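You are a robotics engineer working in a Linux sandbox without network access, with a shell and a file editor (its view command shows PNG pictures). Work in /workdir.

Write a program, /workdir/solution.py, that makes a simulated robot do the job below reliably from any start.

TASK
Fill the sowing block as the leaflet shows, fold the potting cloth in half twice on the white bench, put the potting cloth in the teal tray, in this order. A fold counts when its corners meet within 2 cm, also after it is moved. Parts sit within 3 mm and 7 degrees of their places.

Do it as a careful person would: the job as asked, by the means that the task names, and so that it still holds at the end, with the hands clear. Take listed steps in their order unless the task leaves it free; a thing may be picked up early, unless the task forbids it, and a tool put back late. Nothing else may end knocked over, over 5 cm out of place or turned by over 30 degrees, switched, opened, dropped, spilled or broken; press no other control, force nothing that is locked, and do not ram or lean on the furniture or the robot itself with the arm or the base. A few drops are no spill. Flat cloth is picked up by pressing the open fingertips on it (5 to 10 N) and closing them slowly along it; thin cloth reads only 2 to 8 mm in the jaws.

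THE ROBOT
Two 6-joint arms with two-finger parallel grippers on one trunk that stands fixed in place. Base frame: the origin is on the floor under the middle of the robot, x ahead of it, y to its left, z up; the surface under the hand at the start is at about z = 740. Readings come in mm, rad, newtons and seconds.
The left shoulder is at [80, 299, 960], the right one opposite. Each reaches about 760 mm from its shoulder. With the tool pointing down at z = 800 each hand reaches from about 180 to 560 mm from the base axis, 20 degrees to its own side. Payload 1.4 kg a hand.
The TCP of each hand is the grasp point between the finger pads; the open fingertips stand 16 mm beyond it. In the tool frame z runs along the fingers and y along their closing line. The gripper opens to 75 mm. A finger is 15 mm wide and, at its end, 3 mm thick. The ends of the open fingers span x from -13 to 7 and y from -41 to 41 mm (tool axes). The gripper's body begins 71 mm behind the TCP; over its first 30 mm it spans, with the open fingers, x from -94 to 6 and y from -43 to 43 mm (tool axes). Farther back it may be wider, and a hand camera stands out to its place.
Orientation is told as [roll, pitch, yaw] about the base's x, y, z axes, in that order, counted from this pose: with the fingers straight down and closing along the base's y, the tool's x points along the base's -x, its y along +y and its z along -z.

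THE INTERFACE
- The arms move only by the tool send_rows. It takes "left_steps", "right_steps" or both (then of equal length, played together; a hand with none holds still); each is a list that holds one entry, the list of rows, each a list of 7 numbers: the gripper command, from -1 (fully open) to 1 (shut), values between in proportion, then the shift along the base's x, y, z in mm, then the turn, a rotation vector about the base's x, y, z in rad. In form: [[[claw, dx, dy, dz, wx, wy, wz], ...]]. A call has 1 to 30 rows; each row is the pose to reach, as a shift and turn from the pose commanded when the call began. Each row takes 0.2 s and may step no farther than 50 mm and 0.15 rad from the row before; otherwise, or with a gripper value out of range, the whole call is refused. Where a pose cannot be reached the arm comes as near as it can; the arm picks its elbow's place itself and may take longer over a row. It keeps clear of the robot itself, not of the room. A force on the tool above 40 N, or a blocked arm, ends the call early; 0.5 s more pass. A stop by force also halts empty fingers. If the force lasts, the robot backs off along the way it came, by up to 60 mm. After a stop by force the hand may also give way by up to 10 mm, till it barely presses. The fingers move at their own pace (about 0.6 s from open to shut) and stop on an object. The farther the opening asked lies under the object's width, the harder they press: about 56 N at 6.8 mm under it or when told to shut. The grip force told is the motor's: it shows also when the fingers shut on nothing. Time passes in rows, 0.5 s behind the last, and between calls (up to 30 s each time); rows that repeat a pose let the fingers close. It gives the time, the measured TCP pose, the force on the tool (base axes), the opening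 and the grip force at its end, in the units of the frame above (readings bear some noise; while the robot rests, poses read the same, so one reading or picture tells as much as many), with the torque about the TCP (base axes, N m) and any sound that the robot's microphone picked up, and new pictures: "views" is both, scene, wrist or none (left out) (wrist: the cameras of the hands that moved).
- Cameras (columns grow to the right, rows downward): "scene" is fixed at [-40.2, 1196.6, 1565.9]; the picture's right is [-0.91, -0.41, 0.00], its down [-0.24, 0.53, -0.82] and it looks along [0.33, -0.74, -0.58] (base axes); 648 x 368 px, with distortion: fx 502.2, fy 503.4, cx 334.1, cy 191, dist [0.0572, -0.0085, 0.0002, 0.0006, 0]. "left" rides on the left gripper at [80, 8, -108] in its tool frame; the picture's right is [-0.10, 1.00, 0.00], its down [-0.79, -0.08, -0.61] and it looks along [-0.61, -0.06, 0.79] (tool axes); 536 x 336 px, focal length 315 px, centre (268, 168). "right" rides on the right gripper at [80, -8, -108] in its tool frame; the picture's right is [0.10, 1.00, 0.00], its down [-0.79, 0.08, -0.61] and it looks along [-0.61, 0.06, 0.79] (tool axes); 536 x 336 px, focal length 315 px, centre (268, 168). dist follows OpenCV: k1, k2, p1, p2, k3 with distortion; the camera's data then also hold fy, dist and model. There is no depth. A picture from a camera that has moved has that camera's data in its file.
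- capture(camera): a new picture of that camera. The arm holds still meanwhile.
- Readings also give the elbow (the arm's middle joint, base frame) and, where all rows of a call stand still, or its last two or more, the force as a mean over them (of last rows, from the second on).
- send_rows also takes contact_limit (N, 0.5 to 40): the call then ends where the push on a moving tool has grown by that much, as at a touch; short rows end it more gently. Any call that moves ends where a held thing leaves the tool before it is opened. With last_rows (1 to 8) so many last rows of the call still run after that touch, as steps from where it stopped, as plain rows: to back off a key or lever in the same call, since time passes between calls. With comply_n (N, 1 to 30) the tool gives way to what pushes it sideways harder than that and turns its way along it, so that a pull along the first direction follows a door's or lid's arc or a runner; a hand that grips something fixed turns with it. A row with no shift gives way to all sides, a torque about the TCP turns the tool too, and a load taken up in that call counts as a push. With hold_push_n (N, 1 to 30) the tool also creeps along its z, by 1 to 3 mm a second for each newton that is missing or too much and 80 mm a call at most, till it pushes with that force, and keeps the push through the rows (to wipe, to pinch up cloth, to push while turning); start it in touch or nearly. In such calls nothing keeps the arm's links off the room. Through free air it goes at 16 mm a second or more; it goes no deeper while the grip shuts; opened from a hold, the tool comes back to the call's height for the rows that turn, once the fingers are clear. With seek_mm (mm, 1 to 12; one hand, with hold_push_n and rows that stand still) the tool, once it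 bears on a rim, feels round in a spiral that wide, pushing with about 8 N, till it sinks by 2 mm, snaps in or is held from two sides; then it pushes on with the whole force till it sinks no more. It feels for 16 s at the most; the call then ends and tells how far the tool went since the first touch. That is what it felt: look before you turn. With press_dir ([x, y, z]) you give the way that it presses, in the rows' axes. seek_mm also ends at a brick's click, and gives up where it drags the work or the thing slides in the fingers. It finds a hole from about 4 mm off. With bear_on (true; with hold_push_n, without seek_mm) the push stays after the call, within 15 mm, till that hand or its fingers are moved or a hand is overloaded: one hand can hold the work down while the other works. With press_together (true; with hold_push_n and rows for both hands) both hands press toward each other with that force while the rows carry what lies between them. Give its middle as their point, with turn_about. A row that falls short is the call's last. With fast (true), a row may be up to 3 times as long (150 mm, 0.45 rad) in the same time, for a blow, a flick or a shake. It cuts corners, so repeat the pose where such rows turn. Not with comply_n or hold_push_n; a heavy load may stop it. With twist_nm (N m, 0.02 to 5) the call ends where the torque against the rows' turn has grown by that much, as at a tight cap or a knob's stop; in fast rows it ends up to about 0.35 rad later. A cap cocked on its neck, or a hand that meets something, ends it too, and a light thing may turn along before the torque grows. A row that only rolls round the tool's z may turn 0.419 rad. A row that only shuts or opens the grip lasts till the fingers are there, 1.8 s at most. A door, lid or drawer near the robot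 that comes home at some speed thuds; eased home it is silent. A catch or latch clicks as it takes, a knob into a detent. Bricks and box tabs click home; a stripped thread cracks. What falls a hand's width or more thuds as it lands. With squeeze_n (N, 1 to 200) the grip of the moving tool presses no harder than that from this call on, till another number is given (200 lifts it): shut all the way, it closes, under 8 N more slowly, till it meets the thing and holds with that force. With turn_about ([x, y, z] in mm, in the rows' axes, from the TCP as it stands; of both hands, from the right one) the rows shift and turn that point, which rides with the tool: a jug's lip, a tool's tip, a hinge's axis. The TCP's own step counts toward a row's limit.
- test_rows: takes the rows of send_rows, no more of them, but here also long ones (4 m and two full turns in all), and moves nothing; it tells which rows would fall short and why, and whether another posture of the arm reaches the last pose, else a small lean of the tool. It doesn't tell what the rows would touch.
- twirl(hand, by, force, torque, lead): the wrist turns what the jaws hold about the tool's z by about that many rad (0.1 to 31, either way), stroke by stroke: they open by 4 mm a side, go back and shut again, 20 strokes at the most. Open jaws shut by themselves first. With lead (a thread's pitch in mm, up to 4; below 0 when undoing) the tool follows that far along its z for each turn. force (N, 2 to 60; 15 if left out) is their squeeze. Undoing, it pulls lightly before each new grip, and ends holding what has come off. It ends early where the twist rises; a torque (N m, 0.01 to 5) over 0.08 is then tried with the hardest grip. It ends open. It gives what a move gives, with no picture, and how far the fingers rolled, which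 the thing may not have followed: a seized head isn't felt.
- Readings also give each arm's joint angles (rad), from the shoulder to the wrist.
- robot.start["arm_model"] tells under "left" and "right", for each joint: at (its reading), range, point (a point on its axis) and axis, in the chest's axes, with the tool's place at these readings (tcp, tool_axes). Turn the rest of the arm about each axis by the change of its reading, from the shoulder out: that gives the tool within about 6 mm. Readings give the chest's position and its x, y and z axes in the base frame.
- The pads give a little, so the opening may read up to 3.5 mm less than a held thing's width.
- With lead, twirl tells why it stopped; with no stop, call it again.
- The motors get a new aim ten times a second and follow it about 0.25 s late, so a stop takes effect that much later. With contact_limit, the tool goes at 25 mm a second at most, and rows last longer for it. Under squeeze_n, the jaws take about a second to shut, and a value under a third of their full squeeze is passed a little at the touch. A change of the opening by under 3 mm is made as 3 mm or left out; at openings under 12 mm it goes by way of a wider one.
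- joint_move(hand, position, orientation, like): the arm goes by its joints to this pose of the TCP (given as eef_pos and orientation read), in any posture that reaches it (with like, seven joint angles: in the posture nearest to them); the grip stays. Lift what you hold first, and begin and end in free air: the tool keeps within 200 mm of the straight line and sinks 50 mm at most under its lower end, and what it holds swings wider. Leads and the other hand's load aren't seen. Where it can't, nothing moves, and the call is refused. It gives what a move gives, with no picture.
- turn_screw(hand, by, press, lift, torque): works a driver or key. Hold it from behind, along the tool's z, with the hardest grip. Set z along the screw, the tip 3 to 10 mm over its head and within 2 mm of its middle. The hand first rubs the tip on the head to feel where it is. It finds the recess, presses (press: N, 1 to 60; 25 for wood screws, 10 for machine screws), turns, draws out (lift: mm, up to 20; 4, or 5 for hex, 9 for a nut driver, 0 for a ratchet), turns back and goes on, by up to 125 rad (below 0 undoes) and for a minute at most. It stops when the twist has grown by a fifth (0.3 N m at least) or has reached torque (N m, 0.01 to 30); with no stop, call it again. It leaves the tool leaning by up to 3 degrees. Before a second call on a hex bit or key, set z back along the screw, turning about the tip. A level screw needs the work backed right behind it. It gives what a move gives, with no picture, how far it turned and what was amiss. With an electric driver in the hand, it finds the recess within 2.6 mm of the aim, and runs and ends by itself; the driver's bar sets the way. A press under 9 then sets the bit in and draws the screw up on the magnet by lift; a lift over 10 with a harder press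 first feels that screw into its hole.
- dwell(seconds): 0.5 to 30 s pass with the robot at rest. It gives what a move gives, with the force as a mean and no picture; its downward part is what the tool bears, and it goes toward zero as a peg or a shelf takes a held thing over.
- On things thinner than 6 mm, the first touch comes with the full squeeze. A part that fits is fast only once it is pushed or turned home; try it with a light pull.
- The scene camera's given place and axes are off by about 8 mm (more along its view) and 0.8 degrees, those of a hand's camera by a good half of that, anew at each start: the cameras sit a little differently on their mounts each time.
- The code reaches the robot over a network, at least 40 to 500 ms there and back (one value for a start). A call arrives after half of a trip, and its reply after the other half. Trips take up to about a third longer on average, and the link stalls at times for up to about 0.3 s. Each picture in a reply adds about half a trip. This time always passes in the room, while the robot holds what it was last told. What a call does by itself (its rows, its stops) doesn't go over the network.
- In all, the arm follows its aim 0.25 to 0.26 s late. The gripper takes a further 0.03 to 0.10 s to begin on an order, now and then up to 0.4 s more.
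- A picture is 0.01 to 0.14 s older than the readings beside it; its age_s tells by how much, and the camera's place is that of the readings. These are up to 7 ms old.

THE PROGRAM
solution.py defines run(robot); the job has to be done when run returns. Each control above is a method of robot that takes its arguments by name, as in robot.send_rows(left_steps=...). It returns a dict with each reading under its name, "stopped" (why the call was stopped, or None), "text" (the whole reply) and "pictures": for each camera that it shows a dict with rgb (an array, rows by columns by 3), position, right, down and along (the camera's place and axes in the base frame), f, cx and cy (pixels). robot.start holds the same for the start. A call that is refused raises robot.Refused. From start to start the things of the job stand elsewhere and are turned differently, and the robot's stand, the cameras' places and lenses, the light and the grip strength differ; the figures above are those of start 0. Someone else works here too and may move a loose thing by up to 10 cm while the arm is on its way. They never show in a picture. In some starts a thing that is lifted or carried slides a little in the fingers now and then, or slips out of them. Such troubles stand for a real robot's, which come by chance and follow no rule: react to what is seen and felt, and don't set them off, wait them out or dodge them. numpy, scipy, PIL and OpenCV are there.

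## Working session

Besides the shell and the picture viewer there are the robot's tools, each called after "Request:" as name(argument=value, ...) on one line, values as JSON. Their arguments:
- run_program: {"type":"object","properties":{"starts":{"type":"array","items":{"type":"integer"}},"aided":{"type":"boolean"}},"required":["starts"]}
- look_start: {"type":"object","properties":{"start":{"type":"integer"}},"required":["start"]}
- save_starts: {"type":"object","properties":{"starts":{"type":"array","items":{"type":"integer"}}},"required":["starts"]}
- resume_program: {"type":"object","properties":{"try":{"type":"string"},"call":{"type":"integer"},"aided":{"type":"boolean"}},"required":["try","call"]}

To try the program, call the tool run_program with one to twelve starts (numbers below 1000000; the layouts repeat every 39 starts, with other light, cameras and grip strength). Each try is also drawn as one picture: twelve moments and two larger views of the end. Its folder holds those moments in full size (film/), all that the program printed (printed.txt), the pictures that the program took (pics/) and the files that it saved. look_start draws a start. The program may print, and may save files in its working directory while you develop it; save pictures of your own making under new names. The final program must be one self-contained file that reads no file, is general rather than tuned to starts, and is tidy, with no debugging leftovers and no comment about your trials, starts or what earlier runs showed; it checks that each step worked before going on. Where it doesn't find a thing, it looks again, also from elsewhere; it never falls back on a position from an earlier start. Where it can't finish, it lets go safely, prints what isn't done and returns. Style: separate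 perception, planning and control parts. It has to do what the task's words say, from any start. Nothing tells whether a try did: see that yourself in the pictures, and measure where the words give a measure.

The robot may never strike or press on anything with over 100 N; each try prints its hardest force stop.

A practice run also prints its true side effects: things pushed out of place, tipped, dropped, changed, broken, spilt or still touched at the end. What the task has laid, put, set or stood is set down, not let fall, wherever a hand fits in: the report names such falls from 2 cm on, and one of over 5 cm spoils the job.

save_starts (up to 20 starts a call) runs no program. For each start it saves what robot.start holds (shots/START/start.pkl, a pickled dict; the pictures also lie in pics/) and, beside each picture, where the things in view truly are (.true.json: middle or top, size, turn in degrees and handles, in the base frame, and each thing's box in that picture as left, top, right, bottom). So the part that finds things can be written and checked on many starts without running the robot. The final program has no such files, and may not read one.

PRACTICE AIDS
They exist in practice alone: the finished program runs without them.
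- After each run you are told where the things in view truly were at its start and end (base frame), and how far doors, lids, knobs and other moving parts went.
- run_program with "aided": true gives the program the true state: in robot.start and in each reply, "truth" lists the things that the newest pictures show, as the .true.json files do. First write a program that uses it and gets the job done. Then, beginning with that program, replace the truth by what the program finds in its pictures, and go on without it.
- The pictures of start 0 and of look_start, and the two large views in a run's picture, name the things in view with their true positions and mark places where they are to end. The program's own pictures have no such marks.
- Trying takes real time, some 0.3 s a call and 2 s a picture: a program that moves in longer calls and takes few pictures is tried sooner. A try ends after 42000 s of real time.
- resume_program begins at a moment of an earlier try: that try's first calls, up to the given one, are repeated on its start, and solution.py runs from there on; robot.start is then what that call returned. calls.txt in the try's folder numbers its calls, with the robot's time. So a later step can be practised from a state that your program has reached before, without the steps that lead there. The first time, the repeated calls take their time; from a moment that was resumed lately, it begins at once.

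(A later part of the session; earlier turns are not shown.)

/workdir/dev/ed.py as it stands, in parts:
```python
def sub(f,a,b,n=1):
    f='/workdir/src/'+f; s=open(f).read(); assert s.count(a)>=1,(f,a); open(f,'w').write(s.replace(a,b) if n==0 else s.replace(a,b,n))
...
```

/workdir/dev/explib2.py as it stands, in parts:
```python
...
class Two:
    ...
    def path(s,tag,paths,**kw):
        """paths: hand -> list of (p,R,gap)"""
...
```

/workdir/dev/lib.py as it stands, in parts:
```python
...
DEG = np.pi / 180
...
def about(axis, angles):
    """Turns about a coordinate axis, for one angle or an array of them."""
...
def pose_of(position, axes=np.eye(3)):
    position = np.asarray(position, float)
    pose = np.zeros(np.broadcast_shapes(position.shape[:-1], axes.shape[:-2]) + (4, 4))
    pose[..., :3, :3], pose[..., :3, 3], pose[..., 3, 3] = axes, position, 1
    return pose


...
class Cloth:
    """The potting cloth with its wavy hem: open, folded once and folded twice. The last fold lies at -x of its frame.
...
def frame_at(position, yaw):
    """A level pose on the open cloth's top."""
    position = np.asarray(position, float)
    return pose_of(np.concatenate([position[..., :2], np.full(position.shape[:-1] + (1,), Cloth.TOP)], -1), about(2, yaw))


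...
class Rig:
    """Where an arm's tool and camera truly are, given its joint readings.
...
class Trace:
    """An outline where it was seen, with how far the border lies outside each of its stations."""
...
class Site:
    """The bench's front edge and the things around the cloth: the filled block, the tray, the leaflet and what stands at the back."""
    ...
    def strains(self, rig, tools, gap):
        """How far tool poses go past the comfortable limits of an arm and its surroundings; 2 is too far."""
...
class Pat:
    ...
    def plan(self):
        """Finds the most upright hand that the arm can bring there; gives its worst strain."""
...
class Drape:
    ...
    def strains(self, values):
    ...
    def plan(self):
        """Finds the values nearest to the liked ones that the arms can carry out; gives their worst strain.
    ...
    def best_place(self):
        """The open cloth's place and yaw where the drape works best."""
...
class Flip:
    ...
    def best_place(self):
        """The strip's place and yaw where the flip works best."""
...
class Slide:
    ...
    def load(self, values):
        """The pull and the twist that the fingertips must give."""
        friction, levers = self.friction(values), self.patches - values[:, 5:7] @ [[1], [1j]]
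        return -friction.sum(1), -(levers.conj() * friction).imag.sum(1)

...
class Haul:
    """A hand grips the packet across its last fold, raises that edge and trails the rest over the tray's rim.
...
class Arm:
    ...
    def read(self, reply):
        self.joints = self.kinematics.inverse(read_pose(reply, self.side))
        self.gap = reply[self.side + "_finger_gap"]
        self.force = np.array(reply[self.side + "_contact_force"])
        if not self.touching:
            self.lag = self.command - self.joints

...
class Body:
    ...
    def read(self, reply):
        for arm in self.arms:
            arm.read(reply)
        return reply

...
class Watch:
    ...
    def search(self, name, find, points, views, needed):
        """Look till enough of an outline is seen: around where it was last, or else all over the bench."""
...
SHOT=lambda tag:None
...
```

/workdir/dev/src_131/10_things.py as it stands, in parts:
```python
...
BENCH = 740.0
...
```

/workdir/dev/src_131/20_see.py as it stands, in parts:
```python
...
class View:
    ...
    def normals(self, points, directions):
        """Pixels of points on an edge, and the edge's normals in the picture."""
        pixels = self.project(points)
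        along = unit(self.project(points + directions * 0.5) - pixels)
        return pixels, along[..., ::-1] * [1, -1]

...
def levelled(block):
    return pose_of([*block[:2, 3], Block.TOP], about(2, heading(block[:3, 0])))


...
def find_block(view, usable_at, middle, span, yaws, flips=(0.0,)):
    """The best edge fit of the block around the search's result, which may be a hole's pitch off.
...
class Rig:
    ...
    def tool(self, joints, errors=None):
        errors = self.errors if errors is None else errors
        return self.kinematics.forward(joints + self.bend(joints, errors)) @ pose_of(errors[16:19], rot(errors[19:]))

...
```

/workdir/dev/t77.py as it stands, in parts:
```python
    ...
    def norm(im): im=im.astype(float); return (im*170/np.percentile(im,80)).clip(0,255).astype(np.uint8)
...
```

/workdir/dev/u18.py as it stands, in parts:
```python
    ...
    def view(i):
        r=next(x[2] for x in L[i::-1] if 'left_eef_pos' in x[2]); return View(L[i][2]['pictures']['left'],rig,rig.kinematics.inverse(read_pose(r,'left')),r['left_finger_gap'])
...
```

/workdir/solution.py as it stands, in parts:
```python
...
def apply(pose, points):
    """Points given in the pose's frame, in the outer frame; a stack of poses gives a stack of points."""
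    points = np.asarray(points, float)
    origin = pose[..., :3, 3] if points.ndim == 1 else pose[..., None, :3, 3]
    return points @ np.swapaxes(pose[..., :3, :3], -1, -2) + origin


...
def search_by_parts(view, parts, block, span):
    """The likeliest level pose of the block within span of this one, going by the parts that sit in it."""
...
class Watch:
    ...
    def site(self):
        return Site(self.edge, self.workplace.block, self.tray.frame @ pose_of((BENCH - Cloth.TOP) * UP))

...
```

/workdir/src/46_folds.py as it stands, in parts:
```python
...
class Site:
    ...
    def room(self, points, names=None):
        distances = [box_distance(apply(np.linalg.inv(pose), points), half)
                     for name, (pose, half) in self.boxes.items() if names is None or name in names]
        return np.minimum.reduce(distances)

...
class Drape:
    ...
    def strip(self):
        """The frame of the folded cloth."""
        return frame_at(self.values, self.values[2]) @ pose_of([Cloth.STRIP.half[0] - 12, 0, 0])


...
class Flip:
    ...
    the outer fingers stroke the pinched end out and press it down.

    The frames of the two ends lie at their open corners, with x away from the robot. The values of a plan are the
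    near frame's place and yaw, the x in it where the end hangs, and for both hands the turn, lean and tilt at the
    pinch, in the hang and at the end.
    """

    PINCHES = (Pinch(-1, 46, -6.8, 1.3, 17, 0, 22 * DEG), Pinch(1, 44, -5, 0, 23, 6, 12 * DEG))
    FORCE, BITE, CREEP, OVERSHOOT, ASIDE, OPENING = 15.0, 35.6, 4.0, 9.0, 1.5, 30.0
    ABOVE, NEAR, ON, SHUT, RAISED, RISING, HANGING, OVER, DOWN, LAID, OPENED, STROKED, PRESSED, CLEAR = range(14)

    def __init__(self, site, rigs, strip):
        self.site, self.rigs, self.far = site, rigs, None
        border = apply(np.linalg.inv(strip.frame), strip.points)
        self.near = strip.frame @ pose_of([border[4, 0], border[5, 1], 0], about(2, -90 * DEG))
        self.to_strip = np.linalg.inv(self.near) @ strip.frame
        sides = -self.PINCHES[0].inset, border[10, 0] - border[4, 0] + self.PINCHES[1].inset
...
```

```bash
cd /workdir/dev; cat > v6.py <<'E'
import pickle,numpy as np,sys,os; from common import *; os.chdir('/tmp'); sys.path.insert(0,'/workdir/dev'); from lib import *
M=pickle.load(open('/workdir/dev/mixed.pkl','rb'))
for n,at in ((1058,[627,-99,68]),(1044,[646,-97,68]),(1039,[593,-57,66])):
    l=M[n-1000]; b,t=l['block'],l['tray']; S=Site(max(160,l['edge']),pose_of([*b[:2],768],about(2,b[2]*DEG)),pose_of([*t[:2],740],about(2,t[2]*DEG)))
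    rig=Rig(load(n%39),'right'); h=Haul(S,rig,Trace(Cloth.PACKET,frame_at(at,at[2]*DEG),np.zeros(20)))
    for k in (0,1):
        h.best_place() if k else h.plan(); s=h.strains(h.values[None])[0]; print(n,(h.values/np.r_[1,1,DEG,1,[DEG]*5]).round(),[(int(i)//8,int(i)%8,round(float(s[i]),1)) for i in np.flatnonzero(s>.4)],len(s))
E
python3 v6.py
```

```text
1058 [627. -99.  68.   4.   5.  26.  21.  37.  21.] [(2, 7, 2.2), (8, 7, 1.0)] 99
1058 [636. -97.  71.   1.   1.  23.  19.  39.  19.] [(2, 7, 2.2), (8, 7, 0.8)] 99
1044 [646. -97.  68.   2.   2.  20.  14.  37.  20.] [(2, 7, 1.9), (8, 7, 0.8)] 99
1044 [656. -97.  70.  -0.  -0.  17.  16.  39.  19.] [(2, 7, 2.1), (8, 7, 0.7)] 99
1039 [593. -57.  66.   2.   3.  19.  12.  38.  21.] [(2, 7, 1.8), (8, 7, 0.8)] 99
1039 [602. -58.  69.   1.   0.  10.   8.  37.  21.] [(2, 7, 2.0), (8, 7, 0.8)] 99
```

```bash
cd /workdir/dev; for f in ../runs/1[23][019]_*/log.txt; do r=$(grep -h "RESULT P" $f | awk '{printf "%s%s ", substr($5,1,1),$6}'); [ -n "$r" ] && echo -n "$(echo $f | sed 's/.*start//; s/\/.*//'): $r| "; done
```

```text
335: f16 s15 t17 | 336: f15 s16 t17 | 337: f13 s13 t17 | 338: f14 s15 t33 | 339: f20 s20 t19 | 341: f15 s16 t18 | 343: f20 s17 t16 | 344: f14 s15 t18 | 345: f14 s14 t15 | 346: f14 s14 t18 | 347: f16 s15 t17 | 348: f16 s25 t22 | 348: s30 | 349: f16 s16 t17 | 350: f15 s15 t19 | 352: f14 s15 t18 | 353: f16 s16 s16 t18 | 354: f14 s14 t16 | 355: f14 s14 t16 | 356: f13 s13 t14 | 357: f16 s16 t16 | 358: f15 s14 t16 | 359: f20 s20 t20 | 351: f14 s15 t17 | 364: f13 s13 t14 | 366: f14 s15 t14 | 368: f17 s17 t17 | 372: f14 s13 t14 | 375: f16 s17 t16 | 377: f15 s15 t16 | 383: f13 s14 t16 | 390: f14 s15 t17 | 395: f13 s13 t15 | 396: f14 s14 t15 | 379: f13 s13 t15 | 400: f19 s18 t16 | 401: f19 s20 t18 | 402: f14 s14 t18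 | 404: f15 s16 t16 | 405: f15 s14 t16 | 406: f29 s29 t28 | 408: f15 s15 t16 | 409: f19 s19 t16 | 410: f14 s14 t20 | 412: f14 s13 t16 | 413: f15 s15 t17 | 
```

```bash
cd /workdir/dev; cat > v5.py <<'E'
import sys,re,glob,numpy as np
R=[]
for f in sorted(glob.glob('/workdir/runs/1[0-4]?_start*/log.txt')):
  t=open(f).read(); run=int(f[14:17])
  a=re.search(r'bite (\S+)\n.*SHOT press \d+ (.*) top',t); b=re.search(r'SHOT pinched \d+ (.*) top \d+ g (\S+) (\S+)',t); c=re.search(r'RESULT P fold (\d+) .*\| (.*)',t); fl=re.findall(r'flip \S+ \[(.*)\]',t)
  if a and b and c:
    A,B,C=[np.array([p.split(',') for p in x.split()],float) for x in (a[2],b[1],c[2])]; d=(B[2]-B[1])-(A[2]-A[1]); v=[int(x) for x in fl[-1].split(',')]
    R.append((round(float(a[1])+{132:33,133:35.5,134:34.5,135:34.5}.get(run,36.6 if run<136 else float(sys.argv[1])),1),f[23:-8],'n%d'%t.count(' bite '),'z%d'%A[3,2],'slip%d'%np.hypot(*d[:2]),'t%d,%d,%d'%tuple(v[10:13]),'c0 %d,%d'%tuple(C[0]-C[1]),'c3 %d,%d'%tuple(C[3]-C[1]),c[1]))
R.sort()
for a,b in zip(R[:len(R)//2+1],R[len(R)//2+1:]+[(),()]): print('%-62s|'%' '.join(map(str,a)),*b)
E
python3 v5.py 36
```

```text
33.5 406 n4 z3 slip0 t10,-21,35 c0 11,2 c3 17,-4 24           | 36.5 349 n1 z3 slip0 t6,-25,29 c0 2,5 c3 7,-1 16
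34.6 406 n1 z3 slip1 t10,-21,35 c0 -2,3 c3 5,-2 14            | 36.5 355 n4 z3 slip1 t2,-22,31 c0 1,5 c3 5,-2 14
34.8 409 n1 z2 slip1 t4,-26,36 c0 -3,-8 c3 -1,-4 15           | 36.5 396 n1 z3 slip0 t4,-22,31 c0 4,2 c3 8,-3 14
35.4 346 n3 z3 slip1 t4,-21,31 c0 1,-1 c3 6,-4 14             | 36.6 347 n1 z3 slip1 t4,-22,32 c0 1,-2 c3 7,-8 16
35.4 400 n2 z3 slip1 t7,-22,34 c0 5,-3 c3 17,-5 19            | 36.6 358 n1 z2 slip1 t2,-25,31 c0 1,4 c3 8,1 15
35.5 320 n2 z5 slip1 t2,-20,32 c0 7,-4 c3 7,-4 15             | 36.7 329 n2 z3 slip1 t2,-24,30 c0 -2,7 c3 5,1 17
35.5 348 n2 z3 slip0 t10,-19,32 c0 6,-6 c3 7,-5 16            | 36.7 366 n1 z3 slip1 t7,-30,27 c0 2,1 c3 6,-5 14
35.5 401 n1 z3 slip1 t6,-19,36 c0 0,3 c3 6,-2 14              | 36.7 383 n1 z4 slip0 t2,-25,30 c0 2,3 c3 4,-2 13
35.5 409 n2 z2 slip1 t2,-25,36 c0 9,-7 c3 14,-5 19            | 36.8 336 n2 z3 slip1 t5,-18,32 c0 7,3 c3 10,-2 15
35.6 356 n2 z3 slip1 t7,-28,28 c0 0,2 c3 4,1 13               | 36.8 390 n3 z4 slip1 t4,-23,31 c0 2,3 c3 4,-4 14
35.7 315 n4 z3 slip0 t2,-23,30 c0 3,4 c3 7,-6 15              | 36.8 412 n2 z3 slip1 t5,-20,32 c0 3,4 c3 8,-1 14
35.7 316 n2 z3 slip1 t3,-24,31 c0 -2,-1 c3 4,-4 13            | 36.9 341 n2 z3 slip1 t4,-22,31 c0 5,5 c3 8,0 15
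35.7 328 n2 z3 slip0 t7,-21,33 c0 4,0 c3 5,-7 15              | 36.9 351 n1 z3 slip1 t2,-21,31 c0 0,2 c3 5,-5 14
35.7 405 n1 z4 slip1 t0,-20,19 c0 1,-3 c3 7,-7 15             | 36.9 354 n2 z2 slip3 t2,-23,31 c0 -2,0 c3 6,1 14
35.8 350 n2 z3 slip0 t7,-19,33 c0 1,-1 c3 4,-2 15             | 36.9 359 n1 z3 slip1 t2,-24,32 c0 4,3 c3 8,-7 20
35.8 368 n2 z3 slip0 t7,-26,30 c0 -1,5 c3 4,-2 17             | 36.9 364 n4 z3 slip0 t3,-23,30 c0 0,1 c3 4,-3 13
35.9 410 n3 z3 slip1 t2,-26,29 c0 1,0 c3 5,-2 14              | 37.0 334 n2 z3 slip7 t4,-22,31 c0 -6,10 c3 2,3 17
36.0 343 n2 z3 slip0 t3,-22,31 c0 3,-10 c3 3,1 20             | 37.0 337 n2 z3 slip0 t3,-25,30 c0 1,2 c3 4,-4 13
36.0 408 n4 z3 slip1 t2,-18,30 c0 3,1 c3 7,-5 15              | 37.1 339 n1 z3 slip0 t6,-20,31 c0 6,-2 c3 12,-12 20
36.1 325 n2 z3 slip1 t2,-24,30 c0 4,4 c3 6,-3 14              | 37.2 20 n2 z4 slip1 t2,-24,30 c0 -1,4 c3 4,-1 15
36.1 352 n1 z3 slip1 t5,-19,32 c0 2,3 c3 7,-1 14              | 37.2 314 n1 z3 slip0 t3,-23,31 c0 3,-2 c3 6,-7 15
36.1 395 n2 z3 slip1 t5,-30,30 c0 0,2 c3 5,0 13               | 37.2 333 n4 z3 slip1 t5,-19,32 c0 0,1 c3 3,-7 14
36.1 402 n2 z3 slip1 t3,-22,31 c0 2,2 c3 8,1 14               | 37.2 379 n3 z3 slip1 t4,-18,33 c0 6,2 c3 10,3 13
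36.2 323 n2 z3 slip1 t6,-19,36 c0 -3,1 c3 3,-4 13             | 37.2 404 n1 z3 slip1 t4,-21,33 c0 0,1 c3 5,1 15
36.2 335 n1 z3 slip1 t4,-22,30 c0 2,4 c3 9,-3 16              | 37.2 413 n1 z3 slip1 t2,-23,31 c0 3,5 c3 6,0 15
36.2 338 n2 z3 slip3 t0,-27,28 c0 -3,-3 c3 0,-8 14            | 37.3 401 n1 z3 slip0 t7,-19,35 c0 -4,-1 c3 4,-2 19
36.2 345 n3 z3 slip0 t6,-21,30 c0 -1,2 c3 3,-4 14             | 37.5 377 n2 z3 slip2 t0,-23,27 c0 -1,-1 c3 4,-7 15
36.3 344 n2 z3 slip1 t4,-22,31 c0 -1,3 c3 3,-1 14             | 37.6 406 n3 z7 slip13 t11,-22,36 c0 -14,20 c3 1,12 29
36.3 353 n2 z4 slip1 t2,-24,31 c0 5,5 c3 8,-5 16              | 37.8 372 n3 z3 slip0 t2,-24,31 c0 2,0 c3 6,-2 14
36.3 357 n1 z4 slip1 t7,-19,33 c0 5,-4 c3 9,-6 16             |
36.4 375 n3 z3 slip1 t4,-19,28 c0 5,-3 c3 10,-6 16            |
```

```bash
cd /workdir/dev; sed -i 's/= 15.0, 35.6, 4.0, 9.0, 1.5, 30.0/= 15.0, 36.0, 4.0, 9.0, 1.5, 30.0/' ../src/46_folds.py; ./build.sh final; cat > lint.py <<'E'
import ast,re,collections
s=open('/workdir/solution.py').read(); t=ast.parse(s)
for i,l in enumerate(s.split('\n')):
    if len(l)>145: print('long',i+1,len(l),l.strip()[:60])
    if re.search(r'\b(say|SHOT|mark|DEV)\(|# DEV',l): print('dev',i+1,l[:80])
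loads=collections.Counter(); stores={}
for n in ast.walk(t):
    if isinstance(n,ast.Name): (loads.update([n.id]) if isinstance(n.ctx,ast.Load) else stores.setdefault(n.id,n.lineno))
    elif isinstance(n,ast.Attribute): (loads.update([n.attr]) if isinstance(n.ctx,ast.Load) else stores.setdefault(n.attr,n.lineno))
    elif isinstance(n,(ast.FunctionDef,ast.ClassDef)): stores.setdefault(n.name,n.lineno)
    elif isinstance(n,ast.alias): stores.setdefault(n.asname or n.name,0)
print('unused',[k for k in stores if not loads[k]])
for f in ast.walk(t):
    if isinstance(f,ast.FunctionDef):
        used={n.id for n in ast.walk(f) if isinstance(n,ast.Name) and isinstance(n.ctx,ast.Load)}
        u=[a.arg for a in f.args.args if a.arg not in used|{'self','cls'}]+[n.id for n in ast.walk(f) if isinstance(n,ast.Name) and isinstance(n.ctx,ast.Store) and n.id not in used|{'_'}]
        if u: print(f.name,u)
print(len(s.split('\n')))
E
python3 lint.py; sed -n 1,40p ../src/00_head.py; cat ../src/28_seecloth.py
```

```text
long 1431 151 lack = np.linalg.norm(Cloth.STRIP.half) + 12 - self.site.roo
long 1432 146 return self.strains(values), np.c_[(values - liked) / leeway
long 2186 155 guesses = self.block, levelled(find_block(view, usable_at, s
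unused ['__init__', '_', 'FLOOR', 'ACROSS']
fit_mount ['pixels']
2772
"""Fill the sowing block, fold the potting cloth twice and put it in the teal tray.

Lengths are in mm and angles in rad. Poses are 4x4 matrices, in the base frame unless said otherwise.
The file runs from geometry and the models of the things through perception, planning and control to the job.
"""
import itertools
from dataclasses import dataclass
from functools import partial

import cv2
import numpy as np
from scipy.optimize import least_squares
from scipy.spatial.transform import Rotation

DEG = np.pi / 180
UP = np.array([0.0, 0.0, 1.0])


class Failure(Exception):
    """A step that did not work."""


class Setback(Failure):
    """A failure after which the step can be tried again."""


# ======================================================================================================
# Geometry
# ======================================================================================================

def rot(vector):
    return Rotation.from_rotvec(vector).as_matrix()


def rotvec(matrix):
    return Rotation.from_matrix(matrix).as_rotvec()


def unit(vectors):
    return vectors / np.maximum(np.linalg.norm(vectors, axis=-1, keepdims=True), 1e-9)


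# ======================================================================================================
# Perception: the bench from above, the cloth and the tray
# ======================================================================================================

class Chart:
    """Pictures laid onto a level plane: how much each spot looks like cloth, like the tray and like the bare bench.

    sights are pairs of a view and a mask of its usable pixels. Close and steep rays count most.
    """

    CELL = 2.0
    SPOTS = grid_of(np.arange(120, 860, CELL), np.arange(-720, 360, CELL)).reshape(370, 540, 2)

    def __init__(self, sights, height):
        spots = np.dstack([self.SPOTS, np.full(self.SPOTS.shape[:2], height)])
        total, weight = 0.0, 1e-12
        for view, usable in sights:
            pixels, rays = view.project(spots), view.camera[:3, 3] - spots
            share = (sample(usable, pixels) > 0.99) * (300 / np.linalg.norm(rays, axis=2))**6 * unit(rays)[..., 2]**12
            colours = np.dstack([soft(view.red, 0.05, 0.38), soft(-view.red, 0.1, 0.4),
                                 soft(np.hypot(view.red, view.blue), 0.16, 0.08) * soft(view.light, 0.2, 0.35)])
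            total, weight = total + share[..., None] * sample(colours, pixels), weight + share
        self.cloth, self.teal, self.bare = cv2.split((total / weight[..., None]).astype(np.float32))
        self.seen = (weight > 1e-7).astype(np.float32)

    def at(self, layer, points):
        return sample(layer, ((points[..., :2] - self.SPOTS[0, 0]) / self.CELL)[..., ::-1])

    def largest(self, mask):
        """The places of the mask's largest patch."""
        count, labels, stats, _ = cv2.connectedComponentsWithStats(cv2.morphologyEx(mask.astype(np.uint8), cv2.MORPH_OPEN, np.ones((3, 3))))
        return self.SPOTS[labels == 1 + stats[1:, cv2.CC_STAT_AREA].argmax()] if count > 1 else np.zeros((0, 2))

    def borders(self, layer, points, normals, reach=30):
        """How far out along its normal from each point the layer ends; not a number where that is not seen."""
        steps = np.arange(-reach, reach) + 0.5
        across = np.cross(normals, UP)[:, None, None] * np.array([-4, 0, 4])[:, None, None]
        lines = points[:, None, None] + normals[:, None, None] * steps[:, None] + across
        values, seen = self.at(layer, lines).mean(1), self.at(self.seen, lines).min(1) > 0.99
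        first = ((values < 0.5) | ~seen).argmax(1)
        near = np.abs(np.arange(len(steps)) + 0.5 - first[:, None]) < 4
        offsets = first - 4 + (values * near).sum(1) - reach
        return np.where((first >= 4) & (seen | ~near).all(1), offsets, np.nan)

    def fit(self, layer, outline, frame):
        """Move a level frame till the outline lies on the layer's border."""
        slopes = np.c_[outline.normals[:, :2], np.cross(outline.points, outline.normals)[:, 2] / 100]
        for reach in (50, 40, 30):
            offsets = self.borders(layer, apply(frame, outline.points), outline.normals @ frame[:3, :3].T, reach)
            known = ~np.isnan(offsets)
            step = least_squares(lambda step: np.r_[slopes[known] @ step - offsets[known], step / 20], np.zeros(3), loss="soft_l1", f_scale=2).x
            frame = frame @ pose_of([*step[:2], 0], about(2, step[2] / 100))
        return Trace(outline, frame, offsets - slopes @ step)

    def find(self, layer, outline, edge, yaw=None):
        """The outline fitted to the layer's largest patch on the bench, turned about as given or else as fits best."""
        places = self.largest((layer > 0.7) & (self.SPOTS[..., 0] > edge))
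        if len(places) * self.CELL**2 < 6000:
            return None
        middle, _, angle = cv2.minAreaRect(places.astype(np.float32))
        yaws = angle * DEG + np.arange(4) * np.pi / 2
        if yaw is not None:
            yaws = [yaws[np.abs(wrap(yaws - yaw)).argmin()]]
        return min((self.fit(layer, outline, frame_at(middle, turn)) for turn in yaws), key=lambda trace: trace.misfit)

    def front_edge(self):
        """The x of the bench's front edge, as far as the robot's trunk leaves it in sight."""
        band = np.abs(self.SPOTS[0, :, 1] + 150) < 350
        bare, seen = (layer[:, band].sum(1) for layer in (self.bare, self.seen * (1 - self.teal)))
        gain = np.cumsum(0.35 * seen - bare)[self.SPOTS[:, 0, 0] < 400]
        return max(self.SPOTS[gain.argmax(), 0, 0], TRUNK_HALF[0])


@dataclass
class Trace:
    """An outline where it was seen, with how far the border lies outside each of its stations."""

    outline: Outline
    frame: np.ndarray
    offsets: np.ndarray

    @property
    def seen(self):
        return np.mean(~np.isnan(self.offsets))

    @property
    def misfit(self):
        return np.mean(np.minimum(np.nan_to_num(np.abs(self.offsets), nan=10), 20))

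    @property
    def stagger(self):
        """How far the layers of folded cloth are shifted, told by its length on the side of the corners and by its width."""
        sides = np.nan_to_num(self.offsets).reshape(4, 5)
        return max(abs((sides[1] + sides[3, ::-1])[:3].max()), 1.2 * (sides[0] + sides[2, ::-1])[1:4].max())

    @property
    def points(self):
        return apply(self.frame, self.outline.points + self.outline.normals * np.nan_to_num(self.offsets)[:, None])
```

```bash
cd /workdir; sed -n '/^class Body/,$p' src/60_control.py
```

```text
class Body:
    """Moves the arms and takes their pictures."""

    def __init__(self, robot):
        self.robot = robot
        self.left, self.right = self.arms = Arm(robot.start, "left"), Arm(robot.start, "right")

    def other(self, arm):
        return self.right if arm is self.left else self.left

    def read(self, reply):
        for arm in self.arms:
            arm.read(reply)
        return reply

    @staticmethod
    def in_rows(ways):
        """The ways at one length, with joint values put in where a step is too long for a row."""
        count = max(len(way) for way in ways.values())
        full = np.array([np.r_[[arm.wanted], way, np.repeat(way[-1:], count - len(way), 0)] for arm, way in ways.items()])
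        poses = np.array([arm.kinematics.forward(way + arm.lag) for arm, way in zip(ways, full)])
        steps = twist_between(poses[:, :-1].reshape(-1, 4, 4), poses[:, 1:].reshape(-1, 4, 4)).reshape(len(ways), count, 2, 3)
        parts = (np.linalg.norm(steps, axis=3) / [44, 0.135]).max((0, 2)).astype(int) + 1
        full = np.concatenate([np.linspace(full[:, k], full[:, k + 1], part + 1)[1:] for k, part in enumerate(parts)])
        ways = {arm: full[:, k] for k, arm in enumerate(ways)}
        return (ways, count) if len(full) == count else Body.in_rows(ways)

    def play(self, ways, gaps=None, rest=0, touching=False, **options):
        """Lead arms through wanted joint values while their fingers go evenly to new gaps.

        Tells whether all rows ran. In free air the lag is measured anew at the end.
        """
        ways, count = self.in_rows(ways)
        tracks = {}
        for arm, way in ways.items():
            way = np.r_[way, np.repeat(way[-1:], rest, 0)]
            ahead = way[np.minimum(np.arange(len(way)) + 1, len(way) - 1)] - np.r_[[arm.wanted], way[:-1]]
            lags = []
            for step in ahead:
                drift = np.where(np.abs(step) > 0.0004, np.sign(step), arm.drift)
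                arm.lag, arm.drift = arm.lag + arm.FRICTION * (drift - arm.drift), drift
                lags.append(arm.lag)
            gap = (gaps or {}).get(arm, arm.opening)
            tracks[arm] = way + lags, np.interp(np.arange(1, len(way) + 1), [0, count], [arm.opening, gap])
        for first in range(0, count + rest, 30):
            part = {arm: (commands[first:first + 30], widths[first:first + 30]) for arm, (commands, widths) in tracks.items()}
            steps = {arm.side + "_steps": [arm.rows(*part[arm])] for arm in part}
            reply = self.robot.send_rows(views="none", **steps, **options)
            for arm, (commands, widths) in part.items():
                arm.command, arm.opening, arm.touching = commands[-1], widths[-1], touching
            self.read(reply)
            if reply["stopped"] or "out of reach" in reply["text"]:
                for arm in part:
                    arm.take_stock()
                return False
        return True

    def allows(self, arm, poses):
        """Whether the robot finds these tool poses within its reach and clear of itself."""
        rows = arm.rows(arm.rig.joints_for(poses), [arm.opening] * len(poses))
        return "short" not in self.robot.test_rows(**{arm.side + "_steps": [rows]})["text"]

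    def follow_all(self, courses, step=30.0, gaps=None, **options):
        """Move tools in straight lines through equally many poses each, in step with each other."""
        stops = np.array([[arm.goal, *poses] for arm, poses in courses.items()])
        lines = np.concatenate([poses_between(stops[:, k], stops[:, k + 1], step) for k in range(stops.shape[1] - 1)])
        return self.play({arm: arm.rig.joints_for(lines[:, k]) for k, arm in enumerate(courses)}, gaps, **options)

    def follow(self, arm, poses, step=30.0, **options):
        return self.follow_all({arm: poses}, step, **options)

    def travel(self, arm, joints, gap=None):
        """Go from one raised posture to another."""
        if np.abs(joints - arm.wanted).max() < 0.02 and gap in (None, arm.opening):
            return True
        way = high_way(arm.kinematics, arm.wanted, joints, arm.load, self.other(arm).balls)
        return self.play({arm: way}, None if gap is None else {arm: gap}, rest=1)

    def settle(self, arm, pose, point, across=0.6, upright=2.0, tries=6):
        """Correct the arm till a point that rides with the tool is where the pose puts it; tells whether it is.

        Small level misses are left to the wrist, whose friction throws the tool off least.
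        """
        for _ in range(tries):
            miss = apply(arm.pose, point) - apply(pose, point)
            say('   settle',miss,twist_between(pose,arm.pose)[3:]/DEG)  # DEV
            if np.hypot(*miss[:2]) < across and abs(miss[2]) < upright:
                return True
            steps = np.eye(6)[3:5] * 0.001
            slopes = (apply(arm.rig.tool(arm.joints + steps), point) - apply(arm.pose, point)).T
            turns = np.linalg.solve(slopes[:2], -0.85 * miss[:2])
            if abs(miss[2] + slopes[2] @ turns) < upright and np.abs(turns).max() < 25:
                self.play({arm: (arm.wanted + turns @ steps)[None]}, rest=1)
            else:
                self.follow(arm, [nudged(arm.pose, 0.8 * twist_between(arm.pose, pose))], 3.0, rest=1)
        return False

    def grip(self, arm, gap, force=200):
        """Open or shut the fingers, and tell the gap that they reach."""
        self.play({arm: arm.wanted[None]}, {arm: gap}, rest=1, touching=True, squeeze_n=force)
        return arm.gap

    def look(self, arm):
        """A picture taken at rest."""
        for _ in range(3):
            before = arm.pose
            self.read(self.robot.dwell(seconds=0.5))
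            if np.abs(twist_between(before, arm.pose) * [1, 1, 1, 150, 150, 150]).max() < 1.0:
                break
        other = [centre + radius * grid_of(*[[-1, 1]] * 3) for centre, radius in zip(*self.other(arm).balls)]
        return View(self.robot.capture(camera=arm.side)["pictures"][arm.side], arm.rig, arm.joints, arm.gap, arm.load, other)
```

```bash
cd /workdir/dev && ./build.sh final && python3 lint.py; wc -l ../solution.py; cat build.sh
```

```text
long 1431 151 lack = np.linalg.norm(Cloth.STRIP.half) + 12 - self.site.roo
long 1432 146 return self.strains(values), np.c_[(values - liked) / leeway
long 2186 155 guesses = self.block, levelled(find_block(view, usable_at, s
unused ['__init__', '_', 'FLOOR', 'ACROSS']
fit_mount ['pixels']
2772
2771 ../solution.py
#!/bin/bash
# build.sh [experiment.py] : dev build with recorder;  build.sh final : tidy build
cd /workdir
if [ "$1" = final ]; then cat src/*.py | grep -v '# DEV$' > solution.py; else
cat src/*.py dev/devhead.py > dev/lib.py
if [ -n "$1" ]; then (cd dev; cat lib.py cals.py "$@") > solution.py; else cat dev/lib.py dev/devrun.py > solution.py; fi; fi
python3 -m py_compile solution.py
```

```bash
cd /workdir/src && grep -n "lack = " 46_folds.py; grep -n "guesses = " 70_survey.py; grep -n "FLOOR" *.py; grep -n "def fit_mount" -A32 20_see.py
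```

```text
166:            lack = np.linalg.norm(Cloth.STRIP.half) + 12 - self.site.room(values[:, 1:2] * [0, 1, 0] + [liked[0] + 100, -20, BENCH], ("block", "tray"))
166:        guesses = self.block, levelled(find_block(view, usable_at, self.block[:2, 3], 140, yaws).pose), search_by_parts(view, self.seated, self.block, 140)
10_things.py:147:    FLOOR, RIM = BENCH + 4, BENCH + 25
257:    def fit_mount(self, view):
258-        """Correct the camera's place on the hand by the fingers' outline; tells whether that was found."""
259-        points, directions = Hand.outline(view.gap)
260-        pixels, normals = view.normals(apply(view.tool, points), directions @ view.tool[:3, :3].T)
261-        grey = cv2.GaussianBlur(view.edges.mean(2), (0, 0), 2)
262-        slope = np.dstack([cv2.Sobel(grey, -1, 1, 0), cv2.Sobel(grey, -1, 0, 1)])
263-        shifts = grid_of(*[np.arange(-12, 12.1, 1.5)] * 3)
264-        across = (sample(slope, view.project(apply(view.tool, points + shifts[:, None]))) * normals).sum(2)
265-        guess = view.tool @ pose_of(shifts[np.minimum(np.abs(across), 3).sum(1).argmax()])
266-        fit = align([(view, self.lens.free_of(view.camera, []))], lambda eye: (points, directions), guess,
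267-                    spread_of(8, 0.4 * DEG), (5, 3, 2, 1.5), view.tool)
268-        if fit.support > 0.6:
269-            self.mount = np.linalg.inv(fit.pose) @ view.camera
270-            view.place()
271-        return fit.support > 0.6
272-
273-
274-def read_pose(reply, side):
275-    axes = Rotation.from_euler("xyz", reply[side + "_orientation"]).as_matrix() @ about(1, np.pi)
276-    return pose_of(reply[side + "_eef_pos"], axes)
277-
278-
279-class Sighting:
280-    """The block's pose as one camera saw it, with the means to weigh a miss against it.
281-
282-    Sightings with the same stay number saw the block at the same place.
283-    """
284-
285-    def __init__(self, view, fit, stay):
286-        self.rig, self.joints, self.support, self.stay = view.rig, view.joints, fit.support, stay
287-        self.seen = np.linalg.inv(view.tool) @ fit.pose
288-        lever = fit.pose[:3, 3] - apply(view.tool, [0, 0, -170])
289-        play = np.block([[np.eye(3), np.cross(np.eye(3), lever).T], [np.zeros((3, 3)), np.eye(3)]])
```

```bash
cd /workdir/src && sed -n 140,185p 46_folds.py; echo ------; sed -n 150,200p 70_survey.py; echo -----; sed -n 140,160p 10_things.py; grep -n "RIM" *.py
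```

```text
            tilts, leans = values[..., 3 + hand:7:2], values[..., 7 + hand::2]
            tilt = tilts[..., :1] + (tilts[..., 1:] - tilts[..., :1]) * stations[:, 4]
            spots = frames @ pose_of(np.outer(offset + np.sign(offset) * stations[:, 3], [0, 1, 0]))
            courses.append(finger_tools(spots, 0.0, leans @ stations[:, 5:8].T, tilt, -np.sign(offset)))
        return courses

    def strains(self, values):
        stations = np.r_[self.STATIONS[:1], self.between(0, (1, 1, 2, 5, 1, 1, 1, 2, 1))]
        parts, balls = [], []
        for rig, tools in zip(self.rigs, self.tools(values, stations)):
            strains, joints = self.site.strains(rig, np.concatenate([tools, leaving(tools[:, -1])], 1), self.GAP)
            parts.append(strains)
            balls.append(arm_balls(rig.kinematics, joints))
        frames, (length, width) = self.frames(values, stations), Cloth.OPEN.half
        hanging = apply(frames[:, 4:10], grid_of([0], np.linspace(-width, width, 7), [14 - length]))
        swept = apply(frames[:, -1], border_of([-10, -width], [self.STATIONS[4, 1] + 15, width], 9))
        laid = apply(frames[:, -1], border_of([-10, -width], [length - 10, width], 2))
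        return stacked([*parts, (18 - room_between(*balls)) / 4, (25 - self.site.room(hanging, ("block", "leaflet"))) / 10,
                        (6 - self.site.room(swept)) / 12, (self.site.edge + 4 - laid[..., 0]) / 8])

    def plan(self):
        """Finds the values nearest to the liked ones that the arms can carry out; gives their worst strain.

        The folded cloth should come to lie where there is room to turn it.
        """
        def rate(values):
            lack = np.linalg.norm(Cloth.STRIP.half) + 12 - self.site.room(values[:, 1:2] * [0, 1, 0] + [liked[0] + 100, -20, BENCH], ("block", "tray"))
            return self.strains(values), np.c_[(values - liked) / leeway, (values[:, 5:7] - values[:, 3:5]) / (3 * DEG), np.maximum(lack, 0) / 15]

        liked = np.r_[max(self.site.edge + 30, 320), -60, np.array([0, 12, 12, 12, 12, 0, 0, 0, 0, 20, 20]) * DEG]
        leeway = np.r_[20, 70, np.array([6, 6, 6, 8, 8, 10, 10, 10, 10, 8, 8]) * DEG]
        self.values, strain = best_values(rate, liked + leeway * np.array([[0], [0.7], [-0.7]]), leeway)
        return strain

    def best_place(self):
        """The open cloth's place and yaw where the drape works best."""
        def rating(place):
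            frame = frame_at(place, 0)
            self.ridge = place_of(frame @ Cloth.MIDDLE)
            room = self.site.room(apply(frame, border_of(-Cloth.OPEN.half, Cloth.OPEN.half, 25))).min()
            return max(self.plan(), (12 - room) / 12, 0.3) + abs(place[1] + 40) / 300

        return min(grid_of([max(self.site.edge + 180, 460)], np.arange(-130, 51, 30), [0]), key=rating)

    @property
    def strip(self):
------
                if part not in [*self.seated, *self.places, held]:
                    fit, rating = self.find_part(part, views, fallen or needed < 0.5, known)
                    if rating > needed:
                        self.places[part] = fit.pose
                    else:
                        doubts.append(part.hull(fit.pose))
            if not doubts:
                return
            views += self.look_over(area * [1, 1.25, 1] - [0, 130, 0], 3, views) + self.look_over(np.concatenate(doubts), 2, views)

    def refind_block(self, view):
        """The best fit of the block near where it was. The parts in it hide its holes, but show where these are."""
        def usable_at(pose):
            return self.usable(view, block=pose_of([0, 0, 0]) if pose is None else pose)

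        yaws = heading(self.block[:3, 0]) + np.arange(-45, 46, 3) * DEG
        guesses = self.block, levelled(find_block(view, usable_at, self.block[:2, 3], 140, yaws).pose), search_by_parts(view, self.seated, self.block, 140)
        fits = [fit_block(view, usable_at(guess), guess, [3, 3, 1], 0.5 * DEG, (4, 3, 2, 1.5)) for guess in guesses]
        return max(fits, key=lambda fit: fit.support * min(fit.count / 150, 1) + seat_scores(view, self.seated, fit.pose[None])[0] / 8)

    def look_for_block(self):
        """Find the block again; a new place must show in two pictures. Gives the pictures."""
        views, places = [], [self.block]
        for count in range(7):
            views += self.look_over(self.block[:3, 3] + level_shifts(120 + 15 * count, 30), 1, views)
            fit = self.refind_block(views[-1])
            say('block again',fit.pose[:3,3],round(fit.support,2),fit.count); mark(views[-1],'block',Block.outline,fit.pose)  # DEV
            if fit.support > 0.64 - 0.02 * count and fit.count > 100:
                if any(np.abs(apply(fit.pose, Block.CORNERS) - apply(place, Block.CORNERS)).max() < 7 for place in places):
                    self.block = levelled(fit.pose)
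                    return views
                places.append(fit.pose)
        raise Failure("the sowing block was not found again")

    def check_seated(self):
        """Look at the block from three sides and strike off the parts that do not sit in their holes."""
        views = self.look_for_block()
        views += self.look_over(apply(self.block, Block.HOLES + 30 * UP), 3, views)
        for part in list(self.seated):
            seat = seat_of(self.block, part)
            sights = [(view, self.usable(view, part, seat[:3, 3])) for view in views]
            fit, rating = fit_part(sights, part, seat, spread_of(2, DEG), Block.HOLE_DEPTH + 2)
            miss = twist_between(seat, fit.pose)
            say('seated',part.name,miss/[1,1,1,DEG,DEG,DEG],round(fit.support,2),round(rating,2))  # DEV
            if rating < 0.3 or np.linalg.norm(miss[:3]) > 6:
                self.seated.remove(part)
        return views

    def refit_part(self, part, view):
        """The part's pose in a close picture, or as known if too little of it shows; raises if it is not there.

-----


class Tray:
    """The teal tray. Its frame lies on the bench under its middle."""

    INNER = np.array([107.0, 117.0])
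    OUTER = Outline(INNER + 4)
    FLOOR, RIM = BENCH + 4, BENCH + 25


def frame_at(position, yaw):
    """A level pose on the open cloth's top."""
    position = np.asarray(position, float)
    return pose_of(np.concatenate([position[..., :2], np.full(position.shape[:-1] + (1,), Cloth.TOP)], -1), about(2, yaw))


def place_of(frame):
    """The x, y and yaw of a level frame."""
    return np.r_[frame[:2, 3], heading(frame[:3, 0])]
10_things.py:147:    FLOOR, RIM = BENCH + 4, BENCH + 25
46_folds.py:20:        self.boxes = {"block": (block, np.r_[Block.HALF, 72]), "tray": (tray, np.r_[Tray.OUTER.half, Tray.RIM - BENCH]),
76_watch.py:41:            chart = self.chart(views, Tray.RIM)
78_fold.py:47:            drop = min(apply(arm.goal, Hand.TIP * UP)[2] for arm in self.holders) - Tray.RIM - 5
```

```bash
cd /workdir/dev && cat > e_t1.py <<'EOF'
from ed import *
sub('46_folds.py','''            lack = np.linalg.norm(Cloth.STRIP.half) + 12 - self.site.room(values[:, 1:2] * [0, 1, 0] + [liked[0] + 100, -20, BENCH], ("block", "tray"))
            return self.strains(values), np.c_[(values - liked) / leeway, (values[:, 5:7] - values[:, 3:5]) / (3 * DEG), np.maximum(lack, 0) / 15]
''','''            middles = values[:, 1:2] * [0, 1, 0] + [liked[0] + 100, -20, BENCH]
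            lack = np.maximum(np.linalg.norm(Cloth.STRIP.half) + 12 - self.site.room(middles, ("block", "tray")), 0)
            return self.strains(values), np.c_[(values - liked) / leeway, (values[:, 5:7] - values[:, 3:5]) / (3 * DEG), lack / 15]
''')
sub('70_survey.py','''        guesses = self.block, levelled(find_block(view, usable_at, self.block[:2, 3], 140, yaws).pose), search_by_parts(view, self.seated, self.block, 140)
''','''        guesses = (self.block, levelled(find_block(view, usable_at, self.block[:2, 3], 140, yaws).pose),
                   search_by_parts(view, self.seated, self.block, 140))
''')
sub('10_things.py','    FLOOR, RIM = BENCH + 4, BENCH + 25\n','    RIM = BENCH + 25\n')
sub('20_see.py','''        pixels, normals = view.normals(apply(view.tool, points), directions @ view.tool[:3, :3].T)
        grey = cv2''','''        normals = view.normals(apply(view.tool, points), directions @ view.tool[:3, :3].T)[1]
        grey = cv2''')
EOF
cat ed.py; PYTHONPATH=. python3 e_t1.py && ./build.sh final && python3 lint.py; grep -n "say(\|mark(\|DEV\|truth" ../solution.py | head
```

```text
def sub(f,a,b,n=1):
    f='/workdir/src/'+f; s=open(f).read(); assert s.count(a)>=1,(f,a); open(f,'w').write(s.replace(a,b) if n==0 else s.replace(a,b,n))
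def between(f,a,b,new):
    """replace from the start of a up to (not including) b; b None = end"""
    f='/workdir/src/'+f; s=open(f).read(); i=s.index(a); j=len(s) if b is None else s.index(b,i+1); open(f,'w').write(s[:i]+new+s[j:])
unused ['__init__', '_', 'ACROSS']
2774
```

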